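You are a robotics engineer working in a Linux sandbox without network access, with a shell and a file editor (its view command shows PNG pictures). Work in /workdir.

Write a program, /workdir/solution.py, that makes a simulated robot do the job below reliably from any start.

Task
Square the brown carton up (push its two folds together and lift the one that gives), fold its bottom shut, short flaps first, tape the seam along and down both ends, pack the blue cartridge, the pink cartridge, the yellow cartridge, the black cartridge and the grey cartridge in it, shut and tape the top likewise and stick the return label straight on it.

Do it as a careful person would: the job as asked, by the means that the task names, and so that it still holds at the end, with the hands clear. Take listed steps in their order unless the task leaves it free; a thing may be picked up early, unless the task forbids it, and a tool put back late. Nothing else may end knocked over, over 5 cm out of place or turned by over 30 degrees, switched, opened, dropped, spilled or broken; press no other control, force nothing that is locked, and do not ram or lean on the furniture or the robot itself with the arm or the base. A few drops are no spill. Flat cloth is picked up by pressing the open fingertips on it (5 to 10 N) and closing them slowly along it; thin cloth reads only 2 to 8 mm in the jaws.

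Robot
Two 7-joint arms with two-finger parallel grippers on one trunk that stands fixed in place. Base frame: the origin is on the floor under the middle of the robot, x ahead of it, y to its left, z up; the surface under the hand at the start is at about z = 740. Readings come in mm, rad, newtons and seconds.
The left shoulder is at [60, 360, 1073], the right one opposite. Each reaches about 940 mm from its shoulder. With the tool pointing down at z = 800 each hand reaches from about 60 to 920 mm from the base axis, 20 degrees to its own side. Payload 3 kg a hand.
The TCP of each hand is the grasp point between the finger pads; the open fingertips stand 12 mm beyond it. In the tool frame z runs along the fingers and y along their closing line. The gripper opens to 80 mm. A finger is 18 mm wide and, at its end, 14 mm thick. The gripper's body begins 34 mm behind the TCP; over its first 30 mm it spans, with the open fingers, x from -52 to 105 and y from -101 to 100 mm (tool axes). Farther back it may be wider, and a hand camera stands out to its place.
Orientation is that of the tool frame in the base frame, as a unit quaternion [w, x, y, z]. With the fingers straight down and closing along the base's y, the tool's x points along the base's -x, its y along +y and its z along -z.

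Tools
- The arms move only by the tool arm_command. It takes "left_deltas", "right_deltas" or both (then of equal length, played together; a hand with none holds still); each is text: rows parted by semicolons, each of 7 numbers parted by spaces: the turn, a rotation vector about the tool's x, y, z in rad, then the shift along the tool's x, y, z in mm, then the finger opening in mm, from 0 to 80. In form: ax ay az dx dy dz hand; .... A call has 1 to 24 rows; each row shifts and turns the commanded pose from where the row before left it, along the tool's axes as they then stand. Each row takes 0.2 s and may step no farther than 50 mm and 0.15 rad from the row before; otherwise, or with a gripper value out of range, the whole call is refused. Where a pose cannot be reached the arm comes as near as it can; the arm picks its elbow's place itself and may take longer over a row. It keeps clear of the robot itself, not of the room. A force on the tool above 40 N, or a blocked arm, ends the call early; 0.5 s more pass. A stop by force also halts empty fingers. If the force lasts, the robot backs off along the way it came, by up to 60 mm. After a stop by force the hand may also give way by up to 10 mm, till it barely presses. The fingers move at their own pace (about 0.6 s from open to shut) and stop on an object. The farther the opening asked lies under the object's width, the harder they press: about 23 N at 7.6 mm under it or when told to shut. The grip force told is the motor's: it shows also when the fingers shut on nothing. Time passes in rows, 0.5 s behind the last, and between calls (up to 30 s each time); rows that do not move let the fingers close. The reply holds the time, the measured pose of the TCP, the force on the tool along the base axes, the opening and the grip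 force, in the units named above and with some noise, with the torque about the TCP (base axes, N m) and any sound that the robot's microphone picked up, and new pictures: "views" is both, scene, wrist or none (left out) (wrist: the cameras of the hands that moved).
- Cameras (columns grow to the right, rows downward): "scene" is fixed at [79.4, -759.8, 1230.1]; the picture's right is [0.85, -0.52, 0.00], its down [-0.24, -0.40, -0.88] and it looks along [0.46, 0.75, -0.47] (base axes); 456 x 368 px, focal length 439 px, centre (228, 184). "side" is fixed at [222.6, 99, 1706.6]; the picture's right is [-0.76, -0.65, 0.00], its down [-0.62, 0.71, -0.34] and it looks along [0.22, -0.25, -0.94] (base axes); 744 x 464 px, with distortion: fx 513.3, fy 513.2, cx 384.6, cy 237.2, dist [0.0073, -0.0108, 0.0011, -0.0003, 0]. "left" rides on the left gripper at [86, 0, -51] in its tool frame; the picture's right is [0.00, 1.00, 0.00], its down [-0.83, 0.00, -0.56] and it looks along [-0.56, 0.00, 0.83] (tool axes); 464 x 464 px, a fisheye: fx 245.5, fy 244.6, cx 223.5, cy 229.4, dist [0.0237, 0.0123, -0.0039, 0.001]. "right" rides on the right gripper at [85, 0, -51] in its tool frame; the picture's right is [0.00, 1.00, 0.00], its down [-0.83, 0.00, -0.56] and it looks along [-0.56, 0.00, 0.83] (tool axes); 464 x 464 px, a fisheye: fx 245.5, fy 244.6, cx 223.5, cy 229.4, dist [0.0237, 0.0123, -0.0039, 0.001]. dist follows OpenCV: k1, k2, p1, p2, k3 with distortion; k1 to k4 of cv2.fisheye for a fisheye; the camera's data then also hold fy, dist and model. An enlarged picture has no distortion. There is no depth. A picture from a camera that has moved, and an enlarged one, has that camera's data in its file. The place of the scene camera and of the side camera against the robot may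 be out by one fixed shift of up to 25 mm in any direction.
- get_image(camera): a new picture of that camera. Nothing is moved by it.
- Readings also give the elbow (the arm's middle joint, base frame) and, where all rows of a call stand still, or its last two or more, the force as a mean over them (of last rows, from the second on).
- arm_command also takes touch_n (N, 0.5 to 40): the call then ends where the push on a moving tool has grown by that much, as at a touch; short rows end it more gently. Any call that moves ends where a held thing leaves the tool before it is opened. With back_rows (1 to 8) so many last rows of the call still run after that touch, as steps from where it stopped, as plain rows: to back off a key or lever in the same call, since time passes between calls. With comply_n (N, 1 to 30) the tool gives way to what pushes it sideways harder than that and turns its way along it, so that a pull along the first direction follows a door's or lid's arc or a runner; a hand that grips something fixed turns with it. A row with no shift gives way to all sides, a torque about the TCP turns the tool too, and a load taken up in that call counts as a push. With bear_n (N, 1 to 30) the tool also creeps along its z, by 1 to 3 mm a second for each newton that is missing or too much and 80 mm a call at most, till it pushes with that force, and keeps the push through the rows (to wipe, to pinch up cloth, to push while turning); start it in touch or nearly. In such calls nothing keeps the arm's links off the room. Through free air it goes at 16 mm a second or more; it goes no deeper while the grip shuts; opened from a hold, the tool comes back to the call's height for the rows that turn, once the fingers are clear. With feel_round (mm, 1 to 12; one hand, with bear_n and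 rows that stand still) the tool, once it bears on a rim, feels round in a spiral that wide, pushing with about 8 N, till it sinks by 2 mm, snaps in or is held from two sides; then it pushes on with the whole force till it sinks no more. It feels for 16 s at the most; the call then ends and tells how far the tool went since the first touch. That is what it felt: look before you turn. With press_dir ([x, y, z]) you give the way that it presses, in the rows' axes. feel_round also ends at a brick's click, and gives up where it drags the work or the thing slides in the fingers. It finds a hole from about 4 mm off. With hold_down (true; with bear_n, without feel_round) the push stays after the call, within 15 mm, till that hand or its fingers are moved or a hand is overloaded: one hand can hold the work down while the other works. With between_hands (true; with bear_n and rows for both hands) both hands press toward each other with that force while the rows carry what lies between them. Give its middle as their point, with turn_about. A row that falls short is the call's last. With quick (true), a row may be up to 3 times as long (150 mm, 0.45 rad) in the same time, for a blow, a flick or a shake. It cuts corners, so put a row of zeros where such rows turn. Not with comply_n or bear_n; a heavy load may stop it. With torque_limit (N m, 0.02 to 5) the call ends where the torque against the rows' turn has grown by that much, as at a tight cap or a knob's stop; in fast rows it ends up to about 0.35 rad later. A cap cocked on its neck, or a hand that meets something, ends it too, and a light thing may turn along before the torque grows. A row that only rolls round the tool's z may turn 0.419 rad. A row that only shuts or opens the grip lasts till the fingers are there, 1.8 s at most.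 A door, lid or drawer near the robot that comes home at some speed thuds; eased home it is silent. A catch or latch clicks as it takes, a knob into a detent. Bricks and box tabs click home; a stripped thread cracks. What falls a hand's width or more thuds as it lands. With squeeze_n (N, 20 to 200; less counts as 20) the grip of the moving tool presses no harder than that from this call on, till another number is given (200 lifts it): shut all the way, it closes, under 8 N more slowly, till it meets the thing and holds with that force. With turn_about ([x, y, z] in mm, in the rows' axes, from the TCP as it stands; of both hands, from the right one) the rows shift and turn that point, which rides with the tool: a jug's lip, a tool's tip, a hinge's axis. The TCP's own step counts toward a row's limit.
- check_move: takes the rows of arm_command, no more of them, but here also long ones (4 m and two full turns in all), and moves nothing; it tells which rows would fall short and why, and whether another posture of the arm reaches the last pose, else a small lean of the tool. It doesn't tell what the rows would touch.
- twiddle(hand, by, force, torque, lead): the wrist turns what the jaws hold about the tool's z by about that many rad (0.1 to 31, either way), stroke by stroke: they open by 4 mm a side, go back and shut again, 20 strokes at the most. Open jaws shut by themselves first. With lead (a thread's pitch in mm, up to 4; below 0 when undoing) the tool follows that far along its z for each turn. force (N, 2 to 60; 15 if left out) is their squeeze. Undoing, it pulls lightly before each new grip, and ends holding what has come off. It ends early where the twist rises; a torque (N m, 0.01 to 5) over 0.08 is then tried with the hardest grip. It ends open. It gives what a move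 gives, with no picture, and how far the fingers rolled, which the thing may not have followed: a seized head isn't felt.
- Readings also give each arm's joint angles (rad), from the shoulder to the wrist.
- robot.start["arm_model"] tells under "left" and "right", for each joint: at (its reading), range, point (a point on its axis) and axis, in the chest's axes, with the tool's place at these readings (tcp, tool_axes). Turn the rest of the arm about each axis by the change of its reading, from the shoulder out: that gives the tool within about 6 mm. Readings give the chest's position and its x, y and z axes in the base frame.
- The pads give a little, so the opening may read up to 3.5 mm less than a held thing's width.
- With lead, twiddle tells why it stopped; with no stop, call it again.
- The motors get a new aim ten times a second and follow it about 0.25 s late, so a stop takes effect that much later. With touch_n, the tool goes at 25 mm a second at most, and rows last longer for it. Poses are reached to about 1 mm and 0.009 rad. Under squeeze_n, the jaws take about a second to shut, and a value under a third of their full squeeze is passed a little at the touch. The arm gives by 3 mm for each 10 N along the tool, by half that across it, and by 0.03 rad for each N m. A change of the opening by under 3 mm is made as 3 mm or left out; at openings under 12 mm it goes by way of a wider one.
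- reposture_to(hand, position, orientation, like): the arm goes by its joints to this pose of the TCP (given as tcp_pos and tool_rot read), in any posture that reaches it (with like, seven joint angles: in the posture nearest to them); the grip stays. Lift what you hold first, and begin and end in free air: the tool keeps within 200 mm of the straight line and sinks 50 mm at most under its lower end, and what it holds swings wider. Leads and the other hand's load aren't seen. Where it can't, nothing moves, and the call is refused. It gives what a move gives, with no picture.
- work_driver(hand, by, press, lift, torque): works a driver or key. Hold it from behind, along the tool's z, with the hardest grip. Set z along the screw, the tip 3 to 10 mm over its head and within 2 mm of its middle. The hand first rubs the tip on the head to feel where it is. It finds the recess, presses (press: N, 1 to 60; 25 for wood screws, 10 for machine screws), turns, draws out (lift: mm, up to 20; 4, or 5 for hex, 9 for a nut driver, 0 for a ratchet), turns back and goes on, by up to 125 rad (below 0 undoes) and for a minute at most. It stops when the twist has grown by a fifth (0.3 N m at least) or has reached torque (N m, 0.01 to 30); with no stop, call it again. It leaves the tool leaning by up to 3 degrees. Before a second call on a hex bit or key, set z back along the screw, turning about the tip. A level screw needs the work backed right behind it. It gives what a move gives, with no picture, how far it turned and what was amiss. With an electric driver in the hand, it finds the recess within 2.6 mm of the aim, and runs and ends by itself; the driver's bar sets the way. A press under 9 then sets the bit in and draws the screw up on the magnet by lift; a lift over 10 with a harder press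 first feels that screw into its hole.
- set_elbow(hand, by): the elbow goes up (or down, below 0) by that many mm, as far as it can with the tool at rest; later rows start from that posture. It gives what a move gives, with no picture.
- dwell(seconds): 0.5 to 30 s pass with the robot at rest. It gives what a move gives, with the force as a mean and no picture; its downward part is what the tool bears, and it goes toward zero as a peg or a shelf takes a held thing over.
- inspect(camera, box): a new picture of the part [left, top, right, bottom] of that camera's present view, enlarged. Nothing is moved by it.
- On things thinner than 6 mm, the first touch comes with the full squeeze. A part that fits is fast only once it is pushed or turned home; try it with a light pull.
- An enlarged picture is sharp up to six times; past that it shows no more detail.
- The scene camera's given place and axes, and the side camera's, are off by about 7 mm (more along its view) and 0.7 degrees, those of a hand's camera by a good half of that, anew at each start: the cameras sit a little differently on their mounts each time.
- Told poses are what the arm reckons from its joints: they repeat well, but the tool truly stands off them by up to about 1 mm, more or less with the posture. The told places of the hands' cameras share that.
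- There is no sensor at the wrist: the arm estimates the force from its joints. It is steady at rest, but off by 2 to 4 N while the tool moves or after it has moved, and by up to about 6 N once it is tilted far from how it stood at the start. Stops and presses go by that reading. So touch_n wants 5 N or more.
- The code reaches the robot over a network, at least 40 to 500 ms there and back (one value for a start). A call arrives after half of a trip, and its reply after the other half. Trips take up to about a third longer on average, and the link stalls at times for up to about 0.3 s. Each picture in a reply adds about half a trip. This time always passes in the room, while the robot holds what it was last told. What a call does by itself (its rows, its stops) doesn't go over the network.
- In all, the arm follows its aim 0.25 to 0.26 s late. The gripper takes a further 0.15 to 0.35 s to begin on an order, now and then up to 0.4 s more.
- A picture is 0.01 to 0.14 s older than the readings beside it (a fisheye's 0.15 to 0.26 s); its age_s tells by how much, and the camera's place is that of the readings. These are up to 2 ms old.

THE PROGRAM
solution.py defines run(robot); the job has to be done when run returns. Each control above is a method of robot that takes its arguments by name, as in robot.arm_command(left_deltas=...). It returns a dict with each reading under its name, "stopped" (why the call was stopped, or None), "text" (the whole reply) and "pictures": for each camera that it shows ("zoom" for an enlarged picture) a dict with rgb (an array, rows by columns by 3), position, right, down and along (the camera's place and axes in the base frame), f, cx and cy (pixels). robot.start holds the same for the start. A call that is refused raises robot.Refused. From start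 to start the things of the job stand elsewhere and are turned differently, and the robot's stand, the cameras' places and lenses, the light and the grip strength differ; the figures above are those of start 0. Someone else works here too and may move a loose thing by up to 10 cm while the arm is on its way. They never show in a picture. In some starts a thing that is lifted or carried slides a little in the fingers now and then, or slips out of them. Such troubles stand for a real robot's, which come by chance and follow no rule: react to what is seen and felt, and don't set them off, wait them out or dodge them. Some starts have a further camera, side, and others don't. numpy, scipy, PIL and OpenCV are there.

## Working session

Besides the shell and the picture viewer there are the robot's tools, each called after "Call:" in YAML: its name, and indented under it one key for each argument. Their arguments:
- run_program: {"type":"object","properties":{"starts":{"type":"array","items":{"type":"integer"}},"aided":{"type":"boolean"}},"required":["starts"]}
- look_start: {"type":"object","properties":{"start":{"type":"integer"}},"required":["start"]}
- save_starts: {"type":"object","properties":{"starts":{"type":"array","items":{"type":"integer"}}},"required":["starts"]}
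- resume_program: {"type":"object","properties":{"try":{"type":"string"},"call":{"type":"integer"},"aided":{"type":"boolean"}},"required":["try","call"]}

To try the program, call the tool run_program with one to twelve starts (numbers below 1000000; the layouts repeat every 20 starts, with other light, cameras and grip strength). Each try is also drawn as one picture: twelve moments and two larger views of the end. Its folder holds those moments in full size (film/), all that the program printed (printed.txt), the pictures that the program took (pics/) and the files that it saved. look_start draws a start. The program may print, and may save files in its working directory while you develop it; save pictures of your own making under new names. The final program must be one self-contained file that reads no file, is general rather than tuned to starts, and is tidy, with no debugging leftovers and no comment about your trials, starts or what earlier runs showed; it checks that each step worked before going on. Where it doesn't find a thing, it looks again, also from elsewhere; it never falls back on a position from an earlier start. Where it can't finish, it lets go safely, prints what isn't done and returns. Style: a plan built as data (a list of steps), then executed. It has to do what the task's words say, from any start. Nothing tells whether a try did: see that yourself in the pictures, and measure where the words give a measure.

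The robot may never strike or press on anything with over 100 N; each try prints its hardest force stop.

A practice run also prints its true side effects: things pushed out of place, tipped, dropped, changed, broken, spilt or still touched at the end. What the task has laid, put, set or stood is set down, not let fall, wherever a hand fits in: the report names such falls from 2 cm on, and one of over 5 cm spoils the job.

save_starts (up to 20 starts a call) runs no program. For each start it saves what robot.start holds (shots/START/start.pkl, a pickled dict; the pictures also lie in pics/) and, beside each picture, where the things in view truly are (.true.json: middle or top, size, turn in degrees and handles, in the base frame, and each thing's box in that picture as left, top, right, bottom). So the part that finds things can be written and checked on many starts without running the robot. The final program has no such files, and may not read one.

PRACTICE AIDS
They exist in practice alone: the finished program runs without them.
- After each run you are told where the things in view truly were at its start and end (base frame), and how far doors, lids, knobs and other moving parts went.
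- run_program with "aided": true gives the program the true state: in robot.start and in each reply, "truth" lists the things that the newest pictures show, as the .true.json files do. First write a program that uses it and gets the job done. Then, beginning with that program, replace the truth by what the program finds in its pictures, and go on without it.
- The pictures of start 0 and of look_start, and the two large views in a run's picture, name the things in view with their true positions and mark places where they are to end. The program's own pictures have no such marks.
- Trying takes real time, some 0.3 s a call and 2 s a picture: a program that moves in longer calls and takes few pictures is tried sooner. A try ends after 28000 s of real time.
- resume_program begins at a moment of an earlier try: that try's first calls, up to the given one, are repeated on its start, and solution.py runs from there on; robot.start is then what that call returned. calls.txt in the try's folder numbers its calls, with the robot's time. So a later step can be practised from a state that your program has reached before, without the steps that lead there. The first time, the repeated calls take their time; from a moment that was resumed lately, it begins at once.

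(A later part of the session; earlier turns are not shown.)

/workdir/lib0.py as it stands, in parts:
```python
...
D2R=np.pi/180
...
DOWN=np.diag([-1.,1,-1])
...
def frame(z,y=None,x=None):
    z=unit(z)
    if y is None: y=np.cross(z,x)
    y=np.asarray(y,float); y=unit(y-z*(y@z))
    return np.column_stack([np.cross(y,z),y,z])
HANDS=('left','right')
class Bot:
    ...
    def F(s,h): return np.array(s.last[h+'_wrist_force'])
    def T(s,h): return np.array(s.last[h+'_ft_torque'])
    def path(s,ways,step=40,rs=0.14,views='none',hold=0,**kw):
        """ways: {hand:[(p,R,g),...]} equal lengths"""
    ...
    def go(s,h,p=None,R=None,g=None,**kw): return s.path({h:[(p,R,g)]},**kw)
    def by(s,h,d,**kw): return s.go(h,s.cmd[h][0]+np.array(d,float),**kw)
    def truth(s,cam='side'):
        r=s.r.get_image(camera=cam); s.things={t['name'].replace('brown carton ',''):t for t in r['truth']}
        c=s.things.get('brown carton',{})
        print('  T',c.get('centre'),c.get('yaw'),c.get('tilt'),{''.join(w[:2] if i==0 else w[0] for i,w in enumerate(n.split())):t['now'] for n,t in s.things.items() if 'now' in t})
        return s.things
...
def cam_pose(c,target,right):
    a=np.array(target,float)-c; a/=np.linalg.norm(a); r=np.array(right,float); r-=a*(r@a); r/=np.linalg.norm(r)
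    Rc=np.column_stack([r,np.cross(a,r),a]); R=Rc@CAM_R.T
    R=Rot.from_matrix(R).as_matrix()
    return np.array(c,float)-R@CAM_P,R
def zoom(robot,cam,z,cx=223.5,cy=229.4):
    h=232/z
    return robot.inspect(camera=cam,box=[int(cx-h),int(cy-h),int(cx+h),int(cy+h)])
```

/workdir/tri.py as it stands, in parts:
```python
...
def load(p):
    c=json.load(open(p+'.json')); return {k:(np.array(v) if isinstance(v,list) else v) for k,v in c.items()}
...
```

Call:
run_program:
  starts: [0]
  aided: true

```text
start 0: the program ran to its end; ended at 30 s after 19 calls; force stops 0; side effects: none; picture: runs/005_start0/film.png
truly, at the start (base frame, mm): brown carton middle [444.0, -182.0, 742.0], turned -102.0 degrees; blue cartridge middle [345.0, 84.0, 764.0], turned -92.0 degrees; brown carton inside top [400.0, -173.0, 818.0], turned -102.0 degrees; pink cartridge middle [400.0, 80.0, 764.0], turned -97.0 degrees; yellow cartridge middle [456.0, 77.0, 764.0], turned -93.0 degrees; black cartridge middle [512.0, 73.0, 764.0], turned -91.0 degrees; grey cartridge middle [568.0, 69.0, 764.0], turned -96.0 degrees; return label middle [496.0, 255.0, 815.0], turned -115.0 degrees; label feeder middle [526.0, 241.0, 777.0], turned -115.0 degrees; brown carton left top flap middle [534.0, -165.0, 748.0], turned to 0.0 degrees (shut 90.0, open 0.0); brown carton front top flap middle [531.0, -200.0, 742.0], turned to 0.0 degrees (shut 90.0, open 0.0); brown carton left wall middle [451.0, -148.0, 748.0], turned to 2.0 degrees (shut 90.0, open 0.0); brown carton back top flap middle [501.0, -347.0, 751.0], turned to 0.0 degrees (shut 90.0, open 0.0); brown carton back wall middle [414.0, -329.0, 751.0], turned to 178.0 degrees (shut 90.0, open 0.0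); brown carton right top flap middle [490.0, -381.0, 744.0], turned to -0.0 degrees (shut 90.0, open 0.0); brown carton left bottom flap middle [368.0, -131.0, 748.0], turned to 0.0 degrees (shut 90.0, open 0.0)
truly, at the end (base frame, mm): brown carton middle [444.0, -183.0, 742.0], turned -102.0 degrees; blue cartridge middle [345.0, 84.0, 764.0], turned -92.0 degrees; brown carton inside top [400.0, -174.0, 819.0], turned -102.0 degrees; pink cartridge middle [400.0, 80.0, 764.0], turned -97.0 degrees; yellow cartridge middle [456.0, 77.0, 764.0], turned -93.0 degrees; black cartridge middle [512.0, 73.0, 764.0], turned -91.0 degrees; grey cartridge middle [568.0, 69.0, 764.0], turned -96.0 degrees; return label middle [496.0, 255.0, 815.0], turned -115.0 degrees; brown carton left wall middle [451.0, -149.0, 748.0], turned to 2.0 degrees (shut 90.0, open 0.0); brown carton left top flap middle [534.0, -166.0, 748.0], turned to 0.1 degrees (shut 90.0, open 0.0); brown carton left bottom flap middle [368.0, -131.0, 748.0], turned to 0.1 degrees (shut 90.0, open 0.0); brown carton right wall middle [406.0, -364.0, 744.0], turned to 2.0 degrees (shut 90.0, open 0.0); cartridge tray middle [456.0, 77.0, 747.0], turned -94.0 degrees; brown carton front top flap middle [531.0, -201.0, 742.0], turned to -0.0 degrees (shut 90.0, open 0.0); brown carton front bottom flap middle [357.0, -165.0, 742.0], turned to -0.0 degrees (shut 90.0, open 0.0); brown carton back wall middle [413.0, -330.0, 751.0], turned to 178.0 degrees (shut 90.0, open 0.0)
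truly, parts that move: brown carton left top flap turns from 90 (shut) to 0 (open) degrees: 0 at the start, 0 to 0.1 on the way, 0.1 at the end; brown carton front top flap turns from 90 (shut) to 0 (open) degrees: 0 at the start, 0 to 0 on the way, -0 at the end; brown carton left wall turns from 90 (shut) to 0 (open) degrees: 2 at the start, 2 to 2 on the way, 2 at the end; brown carton back top flap turns from 90 (shut) to 0 (open) degrees: 0 at the start, 0 to 0 on the way, 0 at the end; brown carton back wall turns from 90 (shut) to 0 (open) degrees: 178 at the start, 178 to 178 on the way, 178 at the end; brown carton right top flap turns from 90 (shut) to 0 (open) degrees: -0 at the start, -0 to -0 on the way, -0 at the end; brown carton left bottom flap turns from 90 (shut) to 0 (open) degrees: 0 at the start, 0 to 0.1 on the way, 0.1 at the end; brown carton right wall turns from 90 (shut) to 0 (open) degrees: 2 at the start, 2 to 2 on the way, 2 at the end
l [471.3 -56.5 860.1] e [0.7 0.3 0.1] F [1.  1.1 1.7] g 49.9 
r [ 386.  -455.4  861.2] e [0.2 0.5 1.2] F [ 1.5  1.  -0.3] g 49.9 
l [470.5 -56.6 754.3] e [-0.1  0.2  0.3] F [-0.4  0.3  0.9] g 49.9 
r [ 385.5 -455.7  754.5] e [-0.3  0.2  0.5] F [0.2 0.4 0.4] g 49.9 
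l [468.9 -65.4 754. ] e [0.2 0.2 0. ] F [ 0.   1.3 -0.1] g 49.9 
r [ 387.5 -448.   754.1] e [0.1 0.1 0.1] F [ 0.2 -0.4  0.9] g 49.9 
  T [444.0, -182.0, 742.0] -102.0 0 {'lew': 2.0, 'letf': 0.0, 'lebf': 0.0, 'ribf': -0.0, 'baw': 178.0, 'frtf': 0.0, 'frbf': 0.0}
r [ 388.5 -443.2  754.4] e [-0.1 -0.6  0.3] F [ 0.  -3.4  0.3] g 50.1 
   FL [0.5 3.4 1.1]
  T [445.0, -180.0, 742.0] -102.0 0 {'lew': 2.0, 'riw': 2.0, 'ribf': -0.0, 'letf': 0.0, 'baw': 178.0, 'lebf': 0.0, 'ritf': -0.0}
r [ 388.8 -442.   767.4] e [-0.2 -1.1  0.4] F [-0.2 -5.7 -1.5] g 50.1 
   FL [0.4 4.6 1.3]
  T [445.0, -180.0, 746.0] -102.0 2 {'lew': 2.0, 'riw': 2.0, 'letf': 0.0, 'ribf': -0.0, 'baw': 178.0, 'lebf': 0.0, 'ritf': -0.0}
r [ 388.8 -441.1  779.8] e [-0.3 -1.  -0. ] F [-1.8 -4.6 -0.1] g 50.1 
   FL [1.5 4.2 0.3]
  T [445.0, -179.0, 749.0] -102.0 4 {'lew': 2.0, 'riw': 2.0, 'letf': 0.0, 'ribf': -0.0, 'lebf': 0.0, 'baw': 178.0, 'ritf': -0.0}
r [ 389.2 -438.3  792.5] e [-0.8 -2.   0.2] F [-1.8 -9.2 -0.2] g 50.1 
   FL [2.  7.2 0.2]
  T [446.0, -178.0, 753.0] -102.0 6 {'lew': 2.0, 'riw': 2.0, 'letf': 0.0, 'lebf': 0.0, 'ribf': -0.0, 'baw': 178.0, 'ritf': -0.0}
r [ 391.3 -430.7  816.8] e [-0.9 -5.2  0.8] F [ -3.2 -20.3   3.5] g 50.1 
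   FL [ 3.2 18.2  2.3]
  T [447.0, -173.0, 760.0] -102.0 10 {'lew': 2.0, 'riw': 2.0, 'letf': 0.0, 'lebf': 0.0, 'ribf': -0.0, 'baw': 178.0, 'ritf': -0.0}
r [ 394.2 -419.7  839.7] e [-1.2 -8.9  2.3] F [ -7.9 -36.8   7.8] g 50.1 
   FL [ 5.7 32.3  5.6]
  T [450.0, -166.0, 767.0] -102.0 13 {'lew': 2.0, 'riw': 2.0, 'letf': 0.0, 'lebf': 0.0, 'ribf': -0.0, 'baw': 178.0, 'ritf': -0.0}
r [ 385.9 -454.   838.4] e [-0.1  0.8  1. ] F [-0.3 -0.7  0.4] g 49.9 
  T [444.0, -183.0, 742.0] -102.0 0 {'lew': 2.0, 'letf': 0.1, 'lebf': 0.1, 'riw': 2.0, 'frtf': -0.0, 'frbf': -0.0, 'baw': 178.0}
```

```bash
cd /workdir; cat > exp2.py <<'E'
def run(robot):
    b=Bot(robot)
    O=np.array([444,-182,740.]); a=-102*D2R; u=np.array([np.cos(a),np.sin(a),0]); w=np.cross(Z,u)
    RL=frame(-Z,x=-u); RR=frame(-Z,x=u)
    P=lambda uu,z,ww=0:O+u*uu+w*ww+Z*z
    b.verbose=False
    for uu in (-100,250):
        p,R=cam_pose(P(uu,70,-330),P(uu,5,-125),-u)
        R=frame(w*0.5-Z*0.87,y=-u); p=P(uu,30,-200)
        b.go('right',p+Z*100,R); b.go('right',p)
        r=robot.get_image(camera='right'); c=r['pictures']['right']
        d=P(uu,5,-125)-c['position']; x,y,z=d@c['right'],d@c['down'],d@c['along']; t=np.arctan2(np.hypot(x,y),z)/np.hypot(x,y)*c['f']
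        zoom(robot,'right',5,c['cx']+x*t,c['cy']+y*t)
        b.by('right',Z*100)
    b.path({'left':[(P(-128,120),RL,50)],'right':[(P(280,120),RR,50)]})
    b.path({'left':[(P(-128,13),)],'right':[(P(280,13),)]},step=20)
    b.go('left',P(-119,13),step=3)
    b.go('right',P(270,13),step=3)
    b.verbose=True
    for k in range(7):
        b.by('right',-u*3,step=3,hold=3)
        b.truth('scene')
        if np.linalg.norm(b.F('right'))>31: break
    for k in range(4):
        b.by('right',Z*3,step=1,hold=3)
        b.truth('scene')
E
cat lib0.py exp2.py > solution.py
```

```text
(no output)
```

Call:
run_program:
  starts: [0]
  aided: true

```text
start 0: the program crashed; ended at 12 s after 9 calls; force stops 0; side effects: none; picture: runs/006_start0/film.png
truly, at the start (base frame, mm): brown carton middle [444.0, -182.0, 742.0], turned -102.0 degrees; blue cartridge middle [345.0, 84.0, 764.0], turned -92.0 degrees; brown carton inside top [400.0, -173.0, 818.0], turned -102.0 degrees; pink cartridge middle [400.0, 80.0, 764.0], turned -97.0 degrees; yellow cartridge middle [456.0, 77.0, 764.0], turned -93.0 degrees; black cartridge middle [512.0, 73.0, 764.0], turned -91.0 degrees; grey cartridge middle [568.0, 69.0, 764.0], turned -96.0 degrees; return label middle [496.0, 255.0, 815.0], turned -115.0 degrees; label feeder middle [526.0, 241.0, 777.0], turned -115.0 degrees; brown carton left top flap middle [534.0, -165.0, 748.0], turned to 0.0 degrees (shut 90.0, open 0.0); brown carton front top flap middle [531.0, -200.0, 742.0], turned to 0.0 degrees (shut 90.0, open 0.0); brown carton left wall middle [451.0, -148.0, 748.0], turned to 2.0 degrees (shut 90.0, open 0.0); brown carton back top flap middle [501.0, -347.0, 751.0], turned to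 0.0 degrees (shut 90.0, open 0.0); brown carton back wall middle [414.0, -329.0, 751.0], turned to 178.0 degrees (shut 90.0, open 0.0); brown carton right top flap middle [490.0, -381.0, 744.0], turned to -0.0 degrees (shut 90.0, open 0.0); brown carton left bottom flap middle [368.0, -131.0, 748.0], turned to 0.0 degrees (shut 90.0, open 0.0)
truly, at the end (base frame, mm): brown carton middle [444.0, -182.0, 742.0], turned -102.0 degrees; blue cartridge middle [345.0, 84.0, 764.0], turned -92.0 degrees; brown carton inside top [400.0, -173.0, 818.0], turned -102.0 degrees; pink cartridge middle [400.0, 80.0, 764.0], turned -97.0 degrees; yellow cartridge middle [456.0, 77.0, 764.0], turned -93.0 degrees; black cartridge middle [512.0, 73.0, 764.0], turned -91.0 degrees; grey cartridge middle [568.0, 69.0, 764.0], turned -96.0 degrees; return label middle [496.0, 255.0, 815.0], turned -115.0 degrees; brown carton front bottom flap middle [357.0, -164.0, 742.0], turned to 0.0 degrees (shut 90.0, open 0.0); brown carton left bottom flap middle [368.0, -131.0, 748.0], turned to 0.0 degrees (shut 90.0, open 0.0); brown carton back bottom flap middle [327.0, -311.0, 751.0], turned to 0.0 degrees (shut 90.0, open 0.0); brown carton left wall middle [451.0, -148.0, 748.0], turned to 2.0 degrees (shut 90.0, open 0.0); brown carton right bottom flap middle [324.0, -346.0, 744.0], turned to -0.0 degrees (shut 90.0, open 0.0); brown carton back wall middle [414.0, -329.0, 751.0], turned to 178.0 degrees (shut 90.0, open 0.0); label feeder middle [526.0, 241.0, 777.0], turned -115.0 degrees; brown carton right wall middle [407.0, -364.0, 744.0], turned to 2.0 degrees (shut 90.0, open 0.0)
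truly, parts that move: brown carton left top flap turns from 90 (shut) to 0 (open) degrees: 0 at the start, 0 to 0 on the way, 0 at the end; brown carton front top flap turns from 90 (shut) to 0 (open) degrees: 0 at the start, 0 to 0 on the way, 0 at the end; brown carton left wall turns from 90 (shut) to 0 (open) degrees: 2 at the start, 2 to 2 on the way, 2 at the end; brown carton back top flap turns from 90 (shut) to 0 (open) degrees: 0 at the start, 0 to 0 on the way, 0 at the end; brown carton back wall turns from 90 (shut) to 0 (open) degrees: 178 at the start, 178 to 178 on the way, 178 at the end; brown carton right top flap turns from 90 (shut) to 0 (open) degrees: -0 at the start, -0 to -0 on the way, -0 at the end; brown carton left bottom flap turns from 90 (shut) to 0 (open) degrees: 0 at the start, 0 to 0 on the way, 0 at the end; brown carton front bottom flap turns from 90 (shut) to 0 (open) degrees: 0 at the start, 0 to 0 on the way, 0 at the end
r [ 248.4 -141.2  870.1] e [ 52.  243.8   0.1] F [ 1.5 -0.5 -1. ] g 80.0 
r [ 247.9 -142.   869. ] e [ 51.5 243.   99. ] F [ 0.4 -0.1  0.1] g 80.0 
Traceback (most recent call last):
  File "solution.py", line 79, in run
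    zoom(robot,'right',5,c['cx']+x*t,c['cy']+y*t)
    ~~~~^^^^^^^^^^^^^^^^^^^^^^^^^^^^^^^^^^^^^^^^^
  File "solution.py", line 66, in zoom
    return robot.inspect(camera=cam,box=[int(cx-h),int(cy-h),int(cx+h),int(cy+h)])
           ~~~~~~~~~~~~~^^^^^^^^^^^^^^^^^^^^^^^^^^^^^^^^^^^^^^^^^^^^^^^^^^^^^^^^^^
Refused: -33 is not a number from 0 to 464
```

```bash
cd /workdir; cat > kin.py <<'E'
import numpy as np,pickle
from scipy.spatial.transform import Rotation as Rot
from scipy.optimize import least_squares
M=pickle.load(open('/workdir/shots/0/start.pkl','rb'))['arm_model']
CH=np.array([0,0,1073.])
def rod(a,t):
    K=np.array([[0,-a[2],a[1]],[a[2],0,-a[0]],[-a[1],a[0],0]]); return np.eye(3)+np.sin(t)*K+(1-np.cos(t))*K@K
AR={h:dict(at=np.array(m['at']),pt=np.array(m['point'])+CH,ax=np.array(m['axis'])/np.linalg.norm(m['axis'],axis=1)[:,None],tcp=np.array(m['tcp'])+CH,R=np.array(m['tool_axes']).T,lo=np.array(m['range'])[:,0],hi=np.array(m['range'])[:,1]) for h,m in M.items()}
def fk(h,q):
    m=AR[h]; R=np.eye(3); t=np.zeros(3); pts=[];axs=[]
    for i in range(7):
        pts.append(R@m['pt'][i]+t); axs.append(R@m['ax'][i])
        Ri=rod(m['ax'][i],q[i]-m['at'][i]); t=t+R@(m['pt'][i]-Ri@m['pt'][i]); R=R@Ri
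    return R@m['tcp']+t,R@m['R'],np.array(pts),np.array(axs)
def ik(h,p,R,q0=None,it=60,center=0.0):
    m=AR[h]; q=(m['at'] if q0 is None else np.array(q0)).copy(); lo,hi=m['lo']+.02,m['hi']-.02
    for k in range(it):
        P,RR,pts,axs=fk(h,q)
        e=np.r_[(p-P)/300,Rot.from_matrix(R@RR.T).as_rotvec()]
        if np.linalg.norm(e)<1e-3 and (k>15 or not center): break
        J=np.vstack([np.cross(axs,P-pts).T/300,axs.T]); w=np.ones(7)
        for _ in range(4):
            Jw=J*w; Ji=Jw.T@np.linalg.inv(Jw@Jw.T+1e-4*np.eye(6)); x=(2*q-lo-hi)/(hi-lo)
            dq=Ji@e-center*(np.eye(7)-Ji@Jw)@(w*x**5)*(k<it-8)
            bad=((q+dq<lo)&(q<=lo+1e-6)|(q+dq>hi)&(q>=hi-1e-6))&(w>0)
            if not bad.any(): break
            w[bad]=0
        n=np.abs(dq).max(); q=np.clip(q+dq*min(1,.3/max(n,1e-9)),lo,hi)
    return q,np.linalg.norm(e)
def margin(h,q): m=AR[h]; return np.minimum(q-m['lo'],m['hi']-q).min()
def best(h,p,R,n=12,rng=np.random.default_rng(0)):
    out=[]
    for i in range(n):
        m=AR[h]; q,e=ik(h,np.array(p,float),R,None if i==0 else rng.uniform(m['lo'],m['hi'])*.7+.3*m['at'],center=.5)
        if e<3e-3: out.append(q)
    return out
E
cat > exp2.py <<'E'
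def look_at(robot,cam,P,z):
    c=robot.get_image(camera=cam)['pictures'][cam]
    d=P-c['position']; x,y,zz=d@c['right'],d@c['down'],d@c['along']; t=np.arctan2(np.hypot(x,y),zz)/np.hypot(x,y)*c['f']
    h=232/z
    return zoom(robot,cam,z,np.clip(c['cx']+x*t,h,464-h),np.clip(c['cy']+y*t,h,464-h))
def run(robot):
    b=Bot(robot)
    O=np.array([444,-182,740.]); a=-102*D2R; u=np.array([np.cos(a),np.sin(a),0]); w=np.cross(Z,u)
    RL=frame(-Z,x=-u); RR=frame(-Z,x=u)
    P=lambda uu,z,ww=0:O+u*uu+w*ww+Z*z
    b.verbose=False
    for h,uu in (('left',-100),('right',250)):
        R=frame(-Z,y=-u); p=P(uu,30,-140)
        b.go(h,p+Z*100,R); b.go(h,p)
        look_at(robot,h,P(uu,5,-125),6)
        b.by(h,Z*100)
    b.path({'left':[(P(-128,120),RL,50)],'right':[(P(280,120),RR,50)]})
    b.path({'left':[(P(-128,13),)],'right':[(P(280,13),)]},step=20)
    b.go('left',P(-119,13),step=3)
    b.go('right',P(270,13),step=3)
    b.verbose=True
    for k in range(7):
        b.by('right',-u*3,step=3,hold=3)
        b.truth('scene')
        if np.linalg.norm(b.F('right'))>31: break
    for k in range(4):
        b.by('right',Z*3,step=1,hold=3)
        b.truth('scene')
E
cat lib0.py exp2.py > solution.py
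```

```text
(no output)
```

Call:
run_program:
  starts: [0]
  aided: true

```text
start 0: the program ran to its end; ended at 47 s after 36 calls; force stops 0; side effects: return carton is still touched; return carton right is still touched; return carton back is still touched; return carton left is still touched; picture: runs/007_start0/film.png
truly, at the start (base frame, mm): brown carton middle [444.0, -182.0, 742.0], turned -102.0 degrees; blue cartridge middle [345.0, 84.0, 764.0], turned -92.0 degrees; brown carton inside top [400.0, -173.0, 818.0], turned -102.0 degrees; pink cartridge middle [400.0, 80.0, 764.0], turned -97.0 degrees; yellow cartridge middle [456.0, 77.0, 764.0], turned -93.0 degrees; black cartridge middle [512.0, 73.0, 764.0], turned -91.0 degrees; grey cartridge middle [568.0, 69.0, 764.0], turned -96.0 degrees; return label middle [496.0, 255.0, 815.0], turned -115.0 degrees; label feeder middle [526.0, 241.0, 777.0], turned -115.0 degrees; brown carton left top flap middle [534.0, -165.0, 748.0], turned to 0.0 degrees (shut 90.0, open 0.0); brown carton front top flap middle [531.0, -200.0, 742.0], turned to 0.0 degrees (shut 90.0, open 0.0); brown carton left wall middle [451.0, -148.0, 748.0], turned to 2.0 degrees (shut 90.0, open 0.0); brown carton back top flap middle [501.0, -347.0, 751.0], turned to 0.0 degrees (shut 90.0, open 0.0); brown carton back wall middle [414.0, -329.0, 751.0], turned to 178.0 degrees (shut 90.0, open 0.0); brown carton right top flap middle [490.0, -381.0, 744.0], turned to -0.0 degrees (shut 90.0, open 0.0); brown carton left bottom flap middle [368.0, -131.0, 748.0], turned to 0.0 degrees (shut 90.0, open 0.0)
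truly, at the end (base frame, mm): brown carton middle [448.0, -172.0, 742.0], turned -102.0 degrees; blue cartridge middle [345.0, 84.0, 764.0], turned -92.0 degrees; brown carton inside top [404.0, -162.0, 818.0], turned -102.0 degrees; pink cartridge middle [400.0, 80.0, 764.0], turned -97.0 degrees; yellow cartridge middle [456.0, 77.0, 764.0], turned -93.0 degrees; black cartridge middle [512.0, 73.0, 764.0], turned -91.0 degrees; grey cartridge middle [568.0, 69.0, 764.0], turned -96.0 degrees; return label middle [496.0, 255.0, 815.0], turned -115.0 degrees; brown carton left wall middle [455.0, -137.0, 755.0], turned to 6.9 degrees (shut 90.0, open 0.0); brown carton right wall middle [409.0, -352.0, 751.0], turned to 6.9 degrees (shut 90.0, open 0.0); brown carton left top flap middle [538.0, -154.0, 755.0], turned to 0.0 degrees (shut 90.0, open 0.0); brown carton right bottom flap middle [326.0, -334.0, 751.0], turned to -0.0 degrees (shut 90.0, open 0.0); brown carton back wall middle [417.0, -317.0, 764.0], turned to 173.1 degrees (shut 90.0, open 0.0); brown carton left bottom flap middle [372.0, -119.0, 755.0], turned to 0.0 degrees (shut 90.0, open 0.0); brown carton right top flap middle [492.0, -370.0, 751.0], turned to -0.0 degrees (shut 90.0, open 0.0); cartridge tray middle [456.0, 77.0, 747.0], turned -94.0 degrees
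truly, parts that move: brown carton left top flap turns from 90 (shut) to 0 (open) degrees: 0 at the start, 0 to 0 on the way, 0 at the end; brown carton front top flap turns from 90 (shut) to 0 (open) degrees: 0 at the start, 0 to 0 on the way, 0 at the end; brown carton left wall turns from 90 (shut) to 0 (open) degrees: 2 at the start, 2 to 6.9 on the way, 6.9 at the end; brown carton back top flap turns from 90 (shut) to 0 (open) degrees: 0 at the start, 0 to 0 on the way, 0 at the end; brown carton back wall turns from 90 (shut) to 0 (open) degrees: 178 at the start, 173.1 to 178 on the way, 173.1 at the end; brown carton right top flap turns from 90 (shut) to 0 (open) degrees: -0 at the start, -0 to -0 on the way, -0 at the end; brown carton left bottom flap turns from 90 (shut) to 0 (open) degrees: 0 at the start, 0 to 0 on the way, 0 at the end; brown carton front bottom flap turns from 90 (shut) to 0 (open) degrees: 0 at the start, 0 to 0 on the way, 0 at the end
r [ 313.6 -361.4  909.3] e [58.5 36.  39.3] er [-0.1  0.2  2.5] F [ 1.2  1.5 -0.5] g 80.0 
r [ 313.  -362.5  907.4] e [ 57.9  34.9 137.4] F [ 0.6  0.5 -1. ] g 80.0 
r [ 387.6 -443.5  752.6] e [-0.9 -0.3 -0.4] F [ 0.  -3.  -0.4] g 50.1 
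  T [445.0, -181.0, 742.0] -102.0 0 {'lew': 2.0, 'riw': 2.0, 'ribf': -0.0, 'letf': 0.0, 'baw': 178.0, 'lebf': 0.0, 'ritf': -0.0}
r [ 387.5 -441.7  753. ] e [-1.6 -1.5  0. ] F [-1.9 -6.9 -0.4] g 50.1 
  T [445.0, -179.0, 742.0] -102.0 0 {'lew': 2.0, 'riw': 2.0, 'ribf': -0.0, 'letf': 0.0, 'baw': 178.0, 'lebf': 0.0, 'ritf': -0.0}
r [ 387.8 -440.4  753.5] e [-1.9 -3.1  0.5] F [-1.2 -9.9 -1.1] g 50.1 
  T [445.0, -178.0, 742.0] -102.0 0 {'lew': 2.0, 'riw': 2.0, 'ribf': -0.0, 'letf': 0.0, 'baw': 178.0, 'lebf': 0.0, 'ritf': -0.0}
r [ 388.3 -438.6  752.8] e [-2.1 -4.2 -0.2] F [ -1.9 -13.4   0. ] g 50.1 
  T [446.0, -176.0, 742.0] -102.0 0 {'lew': 2.0, 'riw': 2.0, 'ribf': -0.0, 'letf': 0.0, 'baw': 178.0, 'lebf': 0.0, 'ritf': -0.0}
r [ 387.9 -437.   753.2] e [-3.1 -5.6  0.2] F [ -4.1 -17.3   0.6] g 50.1 
  T [446.0, -175.0, 742.0] -102.0 0 {'lew': 2.0, 'riw': 2.0, 'ribf': -0.0, 'letf': 0.0, 'baw': 178.0, 'lebf': 0.0, 'ritf': -0.0}
r [ 388.5 -435.4  753.1] e [-3.1 -6.9  0.1] F [ -5.  -20.3  -0.9] g 50.1 
  T [447.0, -173.0, 742.0] -102.0 0 {'lew': 2.0, 'riw': 2.0, 'ribf': -0.0, 'letf': 0.0, 'baw': 178.0, 'lebf': 0.0, 'ritf': -0.0}
r [ 389.  -433.9  754. ] e [-3.2 -8.3  1. ] F [ -5.  -23.8  -0.2] g 50.1 
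  T [447.0, -172.0, 742.0] -102.0 0 {'lew': 2.4, 'riw': 2.4, 'ribf': -0.0, 'letf': 0.0, 'baw': 177.6, 'lebf': 0.0, 'ritf': -0.0}
r [ 389.3 -433.7  756.4] e [-2.9 -8.1  0.4] F [ -6.4 -23.8  -0.8] g 50.1 
  T [448.0, -172.0, 742.0] -102.0 0 {'lew': 3.4, 'riw': 3.4, 'ribf': -0.0, 'letf': 0.0, 'baw': 176.6, 'lebf': 0.0, 'ritf': -0.0}
r [ 389.5 -433.3  759.9] e [-2.7 -7.7  0.9] er [-0.9  0.2 -0.2] F [ -5.1 -24.6   0.2] g 50.1 
  T [448.0, -171.0, 742.0] -102.0 0 {'lew': 4.7, 'riw': 4.7, 'letf': 0.0, 'ribf': -0.0, 'baw': 175.3, 'lebf': 0.0, 'ritf': -0.0}
r [ 389.7 -433.1  763.1] e [-2.5 -7.5  1.1] F [ -4.6 -22.8   0.4] g 50.1 
  T [448.0, -172.0, 742.0] -102.0 0 {'lew': 5.9, 'riw': 5.9, 'letf': 0.0, 'ribf': -0.0, 'baw': 174.2, 'lebf': 0.0, 'ritf': -0.0}
r [ 389.9 -432.7  765.9] e [-2.3 -7.1  0.9] F [ -4.1 -21.3   1. ] g 50.1 
  T [448.0, -172.0, 742.0] -102.0 0 {'lew': 6.9, 'riw': 6.9, 'letf': 0.0, 'ribf': -0.0, 'baw': 173.1, 'lebf': 0.0, 'ritf': -0.0}
```

```bash
cd /workdir; cat >> lib0.py <<'E'
def look_at(robot,cam,P,z):
    c=robot.get_image(camera=cam)['pictures'][cam]; H,W=c['rgb'].shape[:2]
    d=P-c['position']; x,y,zz=d@c['right'],d@c['down'],d@c['along']
    t=(np.arctan2(np.hypot(x,y),zz)/np.hypot(x,y) if cam in HANDS else 1/zz)*c['f']
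    w,h=W/2/z,H/2/z; cx,cy=np.clip(c['cx']+x*t,w,W-w),np.clip(c['cy']+y*t,h,H-h)
    return robot.inspect(camera=cam,box=[int(cx-w),int(cy-h),int(cx+w),int(cy+h)])
E
cat > exp2.py <<'E'
def run(robot):
    b=Bot(robot)
    O=np.array([444,-182,740.]); a=-102*D2R; u=np.array([np.cos(a),np.sin(a),0]); w=np.cross(Z,u)
    RL=frame(-Z,x=-u); RR=frame(-Z,x=u)
    P=lambda uu,z,ww=0:O+u*uu+w*ww+Z*z
    b.verbose=False
    b.path({'left':[(P(-128,120),RL,50)],'right':[(P(280,120),RR,50)]})
    b.path({'left':[(P(-128,14),)],'right':[(P(280,14),)]},step=20)
    b.go('left',P(-119,14),step=3)
    b.go('right',P(246,14),step=3,hold=2)
    b.verbose=True
    b.go('right',P(246,26),step=2,hold=2)
    for th,pre in [(12,12),(20,6),(30,3),(40,2)]:
        b.go('right',P(110+9+150*np.cos(th*D2R)-pre,7+150*np.sin(th*D2R)),step=3,hold=3)
        print('   FL',b.F('left'))
        b.truth('scene')
    b.by('right',u*45,step=5,hold=3); b.truth('scene')
    b.by('left',-u*20,step=5,hold=3); b.by('left',Z*150)
    robot.dwell(seconds=10);b.truth('scene')
    b.go('right',P(110+9+150*np.cos(40*D2R),7+150*np.sin(40*D2R)),step=3,hold=3);b.truth('scene')
    for th in [50,60,70,80,90]:
        b.go('right',P(110+9+150*np.cos(th*D2R),150*np.sin(th*D2R)),step=3,hold=3)
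        b.truth('scene')
E
cat lib0.py exp2.py > solution.py
```

```text
(no output)
```

Call:
run_program:
  starts: [0]
  aided: true

```text
start 0: the program ran to its end; ended at 67 s after 31 calls; force stops 0; side effects: none; picture: runs/008_start0/film.png
truly, at the start (base frame, mm): brown carton middle [444.0, -182.0, 742.0], turned -102.0 degrees; blue cartridge middle [345.0, 84.0, 764.0], turned -92.0 degrees; brown carton inside top [400.0, -173.0, 818.0], turned -102.0 degrees; pink cartridge middle [400.0, 80.0, 764.0], turned -97.0 degrees; yellow cartridge middle [456.0, 77.0, 764.0], turned -93.0 degrees; black cartridge middle [512.0, 73.0, 764.0], turned -91.0 degrees; grey cartridge middle [568.0, 69.0, 764.0], turned -96.0 degrees; return label middle [496.0, 255.0, 815.0], turned -115.0 degrees; label feeder middle [526.0, 241.0, 777.0], turned -115.0 degrees; brown carton left top flap middle [534.0, -165.0, 748.0], turned to 0.0 degrees (shut 90.0, open 0.0); brown carton front top flap middle [531.0, -200.0, 742.0], turned to 0.0 degrees (shut 90.0, open 0.0); brown carton left wall middle [451.0, -148.0, 748.0], turned to 2.0 degrees (shut 90.0, open 0.0); brown carton back top flap middle [501.0, -347.0, 751.0], turned to 0.0 degrees (shut 90.0, open 0.0); brown carton back wall middle [414.0, -329.0, 751.0], turned to 178.0 degrees (shut 90.0, open 0.0); brown carton right top flap middle [490.0, -381.0, 744.0], turned to -0.0 degrees (shut 90.0, open 0.0); brown carton left bottom flap middle [368.0, -131.0, 748.0], turned to 0.0 degrees (shut 90.0, open 0.0)
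truly, at the end (base frame, mm): brown carton middle [444.0, -184.0, 742.0], turned -102.0 degrees; blue cartridge middle [345.0, 84.0, 764.0], turned -92.0 degrees; brown carton inside top [400.0, -175.0, 818.0], turned -102.0 degrees; pink cartridge middle [400.0, 80.0, 764.0], turned -97.0 degrees; yellow cartridge middle [456.0, 77.0, 764.0], turned -93.0 degrees; black cartridge middle [512.0, 73.0, 764.0], turned -91.0 degrees; grey cartridge middle [568.0, 69.0, 764.0], turned -96.0 degrees; return label middle [496.0, 255.0, 815.0], turned -115.0 degrees; brown carton back wall middle [413.0, -328.0, 771.0], turned to 170.3 degrees (shut 90.0, open 0.0); brown carton back bottom flap middle [326.0, -310.0, 771.0], turned to 0.0 degrees (shut 90.0, open 0.0); brown carton right wall middle [406.0, -364.0, 754.0], turned to 9.7 degrees (shut 90.0, open 0.0); brown carton back top flap middle [500.0, -347.0, 771.0], turned to 0.0 degrees (shut 90.0, open 0.0); brown carton right bottom flap middle [323.0, -347.0, 754.0], turned to -0.0 degrees (shut 90.0, open 0.0); brown carton right top flap middle [489.0, -381.0, 754.0], turned to -0.0 degrees (shut 90.0, open 0.0); brown carton left wall middle [451.0, -148.0, 758.0], turned to 9.7 degrees (shut 90.0, open 0.0); brown carton left top flap middle [534.0, -165.0, 758.0], turned to 0.0 degrees (shut 90.0, open 0.0)
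truly, parts that move: brown carton left top flap turns from 90 (shut) to 0 (open) degrees: 0 at the start, 0 to 0 on the way, 0 at the end; brown carton front top flap turns from 90 (shut) to 0 (open) degrees: 0 at the start, 0 to 0 on the way, 0 at the end; brown carton left wall turns from 90 (shut) to 0 (open) degrees: 2 at the start, 2 to 39.6 on the way, 9.7 at the end; brown carton back top flap turns from 90 (shut) to 0 (open) degrees: 0 at the start, 0 to 0 on the way, 0 at the end; brown carton back wall turns from 90 (shut) to 0 (open) degrees: 178 at the start, 140.4 to 178 on the way, 170.3 at the end; brown carton right top flap turns from 90 (shut) to 0 (open) degrees: -0 at the start, -0 to -0 on the way, -0 at the end; brown carton left bottom flap turns from 90 (shut) to 0 (open) degrees: 0 at the start, 0 to 0 on the way, 0 at the end; brown carton right wall turns from 90 (shut) to 0 (open) degrees: 2 at the start, 2 to 39.6 on the way, 9.7 at the end
, -174.0, 742.0] -102.0 0 {'lew': 11.3, 'riw': 11.3, 'letf': 0.0, 'lebf': 0.0, 'baw': 168.7, 'ribf': -0.0, 'ritf': -0.0}
r [ 390.3 -432.8  798.5] e [-0.9 -2.4  0.2] F [ -2.6 -11.5   1.8] g 49.9 
   FL [ 2.8 12.   0.4]
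  T [446.0, -177.0, 742.0] -102.0 0 {'lew': 19.3, 'riw': 19.3, 'letf': 0.0, 'lebf': 0.0, 'baw': 160.7, 'ribf': -0.0, 'ritf': -0.0}
r [ 392.1 -424.2  822.1] e [-0.8 -1.7  0.1] F [-1.2 -9.8  3. ] g 49.9 
   FL [ 1.9  9.9 -0.8]
  T [445.0, -179.0, 742.0] -102.0 0 {'lew': 29.2, 'riw': 29.2, 'letf': 0.0, 'lebf': 0.0, 'baw': 150.8, 'ribf': -0.0, 'ritf': -0.0}
r [ 395.7 -410.   844.8] e [-0.1 -1.2  1.4] F [-1.6 -7.8  4. ] g 49.9 
   FL [ 2.  10.3 -1.1]
  T [445.0, -179.0, 742.0] -102.0 0 {'lew': 39.6, 'riw': 39.6, 'letf': 0.0, 'lebf': 0.0, 'ribf': -0.0, 'baw': 140.4, 'ritf': -0.0}
r [ 386.8 -451.9  843.9] e [0.4 1.  0.5] F [ 0.7  0.2 -0.7] g 49.9 
  T [444.0, -184.0, 742.0] -102.0 0 {'lew': 9.7, 'letf': 0.0, 'lebf': 0.0, 'riw': 9.7, 'baw': 170.3, 'frtf': 0.0, 'frbf': 0.0}
l [473.4 -46.2 754.5] e [ 0.5 -0.2  0.5] F [-0.3 -0.2  0.4] g 49.9 
l [472.5 -45.4 903.2] e [-0.4  0.6 -0.8] F [-1.4  1.2 -0.1] g 49.9 
  T [444.0, -184.0, 742.0] -102.0 0 {'riw': 9.7, 'baw': 170.3, 'ribf': -0.0, 'ritf': -0.0, 'babf': 0.0, 'batf': 0.0, 'lew': 9.7}
r [ 395.5 -409.7  843.6] e [0.1 1.1 0.2] F [1.6 0.2 0.2] g 49.9 
  T [444.0, -184.0, 742.0] -102.0 0 {'riw': 9.7, 'baw': 170.3, 'ribf': -0.0, 'ritf': -0.0, 'babf': 0.0, 'batf': 0.0, 'lew': 9.7}
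r [ 399.7 -391.5  855. ] e [0.5 1.2 0.1] F [ 0.5 -0.2 -0.6] g 49.9 
  T [444.0, -184.0, 742.0] -102.0 0 {'riw': 9.7, 'baw': 170.3, 'ribf': -0.0, 'ritf': -0.0, 'babf': 0.0, 'batf': 0.0, 'lew': 9.7, 'letf': 0.0}
r [ 403.8 -370.7  870.2] e [0.1 1.1 0.3] F [ 1.  -0.1  0.1] g 49.9 
  T [444.0, -184.0, 742.0] -102.0 0 {'baw': 170.3, 'riw': 9.7, 'babf': 0.0, 'batf': 0.0, 'ribf': -0.0, 'ritf': -0.0, 'lew': 9.7, 'letf': 0.0}
r [ 408.9 -347.4  880.9] e [ 0.3  1.2 -0.1] F [ 0.4 -0.7 -0.9] g 49.9 
  T [444.0, -184.0, 742.0] -102.0 0 {'baw': 170.3, 'riw': 9.7, 'babf': 0.0, 'batf': 0.0, 'ribf': -0.0, 'ritf': -0.0, 'lew': 9.7, 'letf': 0.0}
r [ 414.3 -323.2  888.5] e [0.5 0.7 0.8] F [0. 0. 0.] g 49.9 
  T [444.0, -184.0, 742.0] -102.0 0 {'baw': 170.3, 'riw': 9.7, 'batf': 0.0, 'babf': 0.0, 'ritf': -0.0, 'ribf': -0.0, 'lew': 9.7, 'letf': 0.0}
r [ 419.5 -297.4  891. ] e [0.2 1.  1. ] F [ 0.2 -0.8 -0.5] g 49.9 
  T [444.0, -184.0, 742.0] -102.0 0 {'baw': 170.3, 'babf': 0.0, 'riw': 9.7, 'batf': 0.0, 'ribf': -0.0, 'ritf': -0.0, 'lew': 9.7, 'letf': 0.0}
```

```bash
cd /workdir
cat > exp3.py <<'E'
def run(robot):
    b=Bot(robot); b.verbose=2
    H=np.array([421.6,-520,769.]); an=-10*D2R; a=np.array([np.cos(an),np.sin(an),0]); bb=np.cross(Z,a)
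    R=frame(-Z,x=-a); p=H+a*42-Z*2
    b.go('right',p+Z*100,R,45); b.go('right',p,step=20,hold=3)
    b.go('right',g=0,hold=4); print(b.last['right_finger_force'])
    b.by('right',Z*10,step=5,hold=3); b.by('right',Z*100,step=15,hold=3)
    def gun():
        r=robot.get_image(camera='scene'); print([(t['centre'],t['yaw'],t['tilt']) for t in r['truth'] if 'gun' in t['name']])
    gun(); robot.dwell(seconds=10); gun()
    b.go('right',[450,-380,1000],DOWN,step=20,hold=3); gun()
    b.go('right',[450,-380,1000],frame([0,1,0],x=-np.array([1,0,0])),step=20,rs=.1,hold=3); gun()
    b.go('right',[450,-380,1000],frame([0,1,0],x=Z),step=20,rs=.1,hold=3,views='scene'); gun()
    print(b.last['right_joint angles'])
    for k in range(9):
        b.by('right',-Z*10,step=2,hold=3,touch_n=6)
        if b.last['stopped']: break
    gun()
E
cat lib0.py exp3.py > solution.py
```

```text
(no output)
```

Call:
run_program:
  starts: [0]
  aided: true

```text
start 0: the program ran to its end; ended at 51 s after 21 calls; force stops 0; side effects: return gun is still touched; picture: runs/009_start0/film.png
truly, at the start (base frame, mm): brown carton middle [444.0, -182.0, 742.0], turned -102.0 degrees; blue cartridge middle [345.0, 84.0, 764.0], turned -92.0 degrees; brown carton inside top [400.0, -173.0, 818.0], turned -102.0 degrees; pink cartridge middle [400.0, 80.0, 764.0], turned -97.0 degrees; yellow cartridge middle [456.0, 77.0, 764.0], turned -93.0 degrees; black cartridge middle [512.0, 73.0, 764.0], turned -91.0 degrees; grey cartridge middle [568.0, 69.0, 764.0], turned -96.0 degrees; return label middle [496.0, 255.0, 815.0], turned -115.0 degrees; label feeder middle [526.0, 241.0, 777.0], turned -115.0 degrees; brown carton left top flap middle [534.0, -165.0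, 748.0], turned to 0.0 degrees (shut 90.0, open 0.0); brown carton front top flap middle [531.0, -200.0, 742.0], turned to 0.0 degrees (shut 90.0, open 0.0); brown carton left wall middle [451.0, -148.0, 748.0], turned to 2.0 degrees (shut 90.0, open 0.0); brown carton back top flap middle [501.0, -347.0, 751.0], turned to 0.0 degrees (shut 90.0, open 0.0); brown carton back wall middle [414.0, -329.0, 751.0], turned to 178.0 degrees (shut 90.0, open 0.0); brown carton right top flap middle [490.0, -381.0, 744.0], turned to -0.0 degrees (shut 90.0, open 0.0); brown carton left bottom flap middle [368.0, -131.0, 748.0], turned to 0.0 degrees (shut 90.0, open 0.0)
truly, at the end (base frame, mm): brown carton middle [444.0, -182.0, 745.0], turned -102.0 degrees; blue cartridge middle [345.0, 84.0, 764.0], turned -92.0 degrees; brown carton inside top [400.0, -176.0, 822.0], turned -102.0 degrees; pink cartridge middle [400.0, 80.0, 764.0], turned -97.0 degrees; yellow cartridge middle [456.0, 77.0, 764.0], turned -93.0 degrees; black cartridge middle [512.0, 73.0, 764.0], turned -91.0 degrees; grey cartridge middle [568.0, 69.0, 764.0], turned -96.0 degrees; return label middle [496.0, 255.0, 815.0], turned -115.0 degrees; green tape gun middle [468.0, -381.0, 904.0], turned 86.0 degrees; brown carton back top flap middle [501.0, -347.0, 750.0], turned to 0.0 degrees (shut 90.0, open 0.0); brown carton back wall middle [414.0, -329.0, 750.0], turned to 178.0 degrees (shut 90.0, open 0.0); brown carton right top flap middle [490.0, -381.0, 742.0], turned to 0.0 degrees (shut 90.0, open 0.0); brown carton right wall middle [407.0, -364.0, 742.0], turned to 2.0 degrees (shut 90.0, open 0.0); brown carton back bottom flap middle [327.0, -311.0, 750.0], turned to 0.0 degrees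 (shut 90.0, open 0.0); brown carton right bottom flap middle [324.0, -346.0, 742.0], turned to 0.0 degrees (shut 90.0, open 0.0); brown carton front top flap middle [531.0, -200.0, 745.0], turned to 0.0 degrees (shut 90.0, open 0.0)
truly, parts that move: brown carton left top flap turns from 90 (shut) to 0 (open) degrees: 0 at the start, 0 to 0 on the way, 0 at the end; brown carton front top flap turns from 90 (shut) to 0 (open) degrees: 0 at the start, 0 to 0 on the way, 0 at the end; brown carton left wall turns from 90 (shut) to 0 (open) degrees: 2 at the start, 2 to 2 on the way, 2 at the end; brown carton back top flap turns from 90 (shut) to 0 (open) degrees: 0 at the start, 0 to 0 on the way, 0 at the end; brown carton back wall turns from 90 (shut) to 0 (open) degrees: 178 at the start, 178 to 178 on the way, 178 at the end; brown carton right top flap turns from 90 (shut) to 0 (open) degrees: -0 at the start, -0 to -0 on the way, 0 at the end; brown carton left bottom flap turns from 90 (shut) to 0 (open) degrees: 0 at the start, 0 to 0 on the way, 0 at the end; brown carton right wall turns from 90 (shut) to 0 (open) degrees: 2 at the start, 2 to 2 on the way, 2 at the end
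r [ 463.1 -527.8  867.7] e [ 0.1 -0.5  0.7] F [ 0.9  0.9 -0.5] T [-0.15, 0.2, -0.07] g 45.0 
r [ 463.  -526.9  767.2] e [0.  0.4 0.2] F [0.6 0.  0.6] T [-0.02, -0.03, -0.05] g 45.0 
r [ 463.  -527.   767.3] e [0.  0.3 0.3] F [ 1.  -0.5  1.4] T [0.09, 0.06, -0.03] g 22.1 
22.9
r [ 463.3 -526.8  776.9] e [ 0.3  0.5 -0.1] F [ 0.2  1.1 -4.9] T [-0.17, 0.31, -0.12] g 22.1 
r [ 462.4 -527.5  877.5] e [-0.6 -0.2  0.5] F [ 0.2 -0.2 -4.3] T [-0.07, 0.28, -0.14] g 22.1 
[([507.0, -518.0, 879.0], -10.0, 0)]
[([507.0, -518.0, 879.0], -10.0, 1)]
r [ 449.5 -380.2 1000.5] e [-0.5 -0.2  0.5] F [-0.4 -0.3 -4.5] T [-0.07, 0.18, -0.08] g 22.1 
[([492.0, -363.0, 1002.0], 0.0, 1)]
r [ 450.4 -379.9 1000.8] e [0.4 0.1 0.8] F [ 1.1  2.9 -5.8] T [-0.26, 0.2, -0.13] g 22.1 
[([492.0, -381.0, 1018.0], 1.0, 90)]
r [ 450.3 -379.8 1000.9] e [0.3 0.2 0.9] F [ 1.2  2.6 -5.9] T [-0.17, 0.07, 0.03] g 22.1 
[([468.0, -381.0, 959.0], 77.0, 91)]
[0.162, 0.295, -0.757, 2.367, 1.15, 2.014, 0.396]
r [ 449.7 -380.4  990.2] e [-0.3 -0.4  0.2] F [-0.2  2.1 -6.6] T [-0.12, -0.04, -0.01] g 22.1 
r [ 450.5 -380.3  980.5] e [ 0.5 -0.3  0.5] F [ 0.8  2.7 -6.3] T [-0.22, -0.03, 0.09] g 22.1 
r [ 450.1 -380.1  970.4] e [ 0.1 -0.1  0.4] F [ 0.2  2.6 -6.8] T [-0.11, -0.09, 0.14] g 22.1 
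r [ 450.1 -380.1  960.9] e [ 0.1 -0.1  0.9] F [ 1.  4. -6.] T [-0.24, -0.04, 0.08] g 22.1 
r [ 450.1 -380.2  950.5] e [ 0.1 -0.2  0.5] F [ 1.7  2.7 -6.5] T [-0.13, 0.09, 0.19] g 22.1 
r [ 450.2 -380.6  945. ] e [ 0.2 -0.6  5. ] F [ 1.   2.7 -5.2] T [-0.3, 0.06, 0.09] g 22.1 stopped in row 5 (right hand): the force on the tool changed by as much as was asked; the commanded pose now lies on the row's line, as far along as the tool got
[([468.0, -381.0, 903.0], 86.0, 91)]
```

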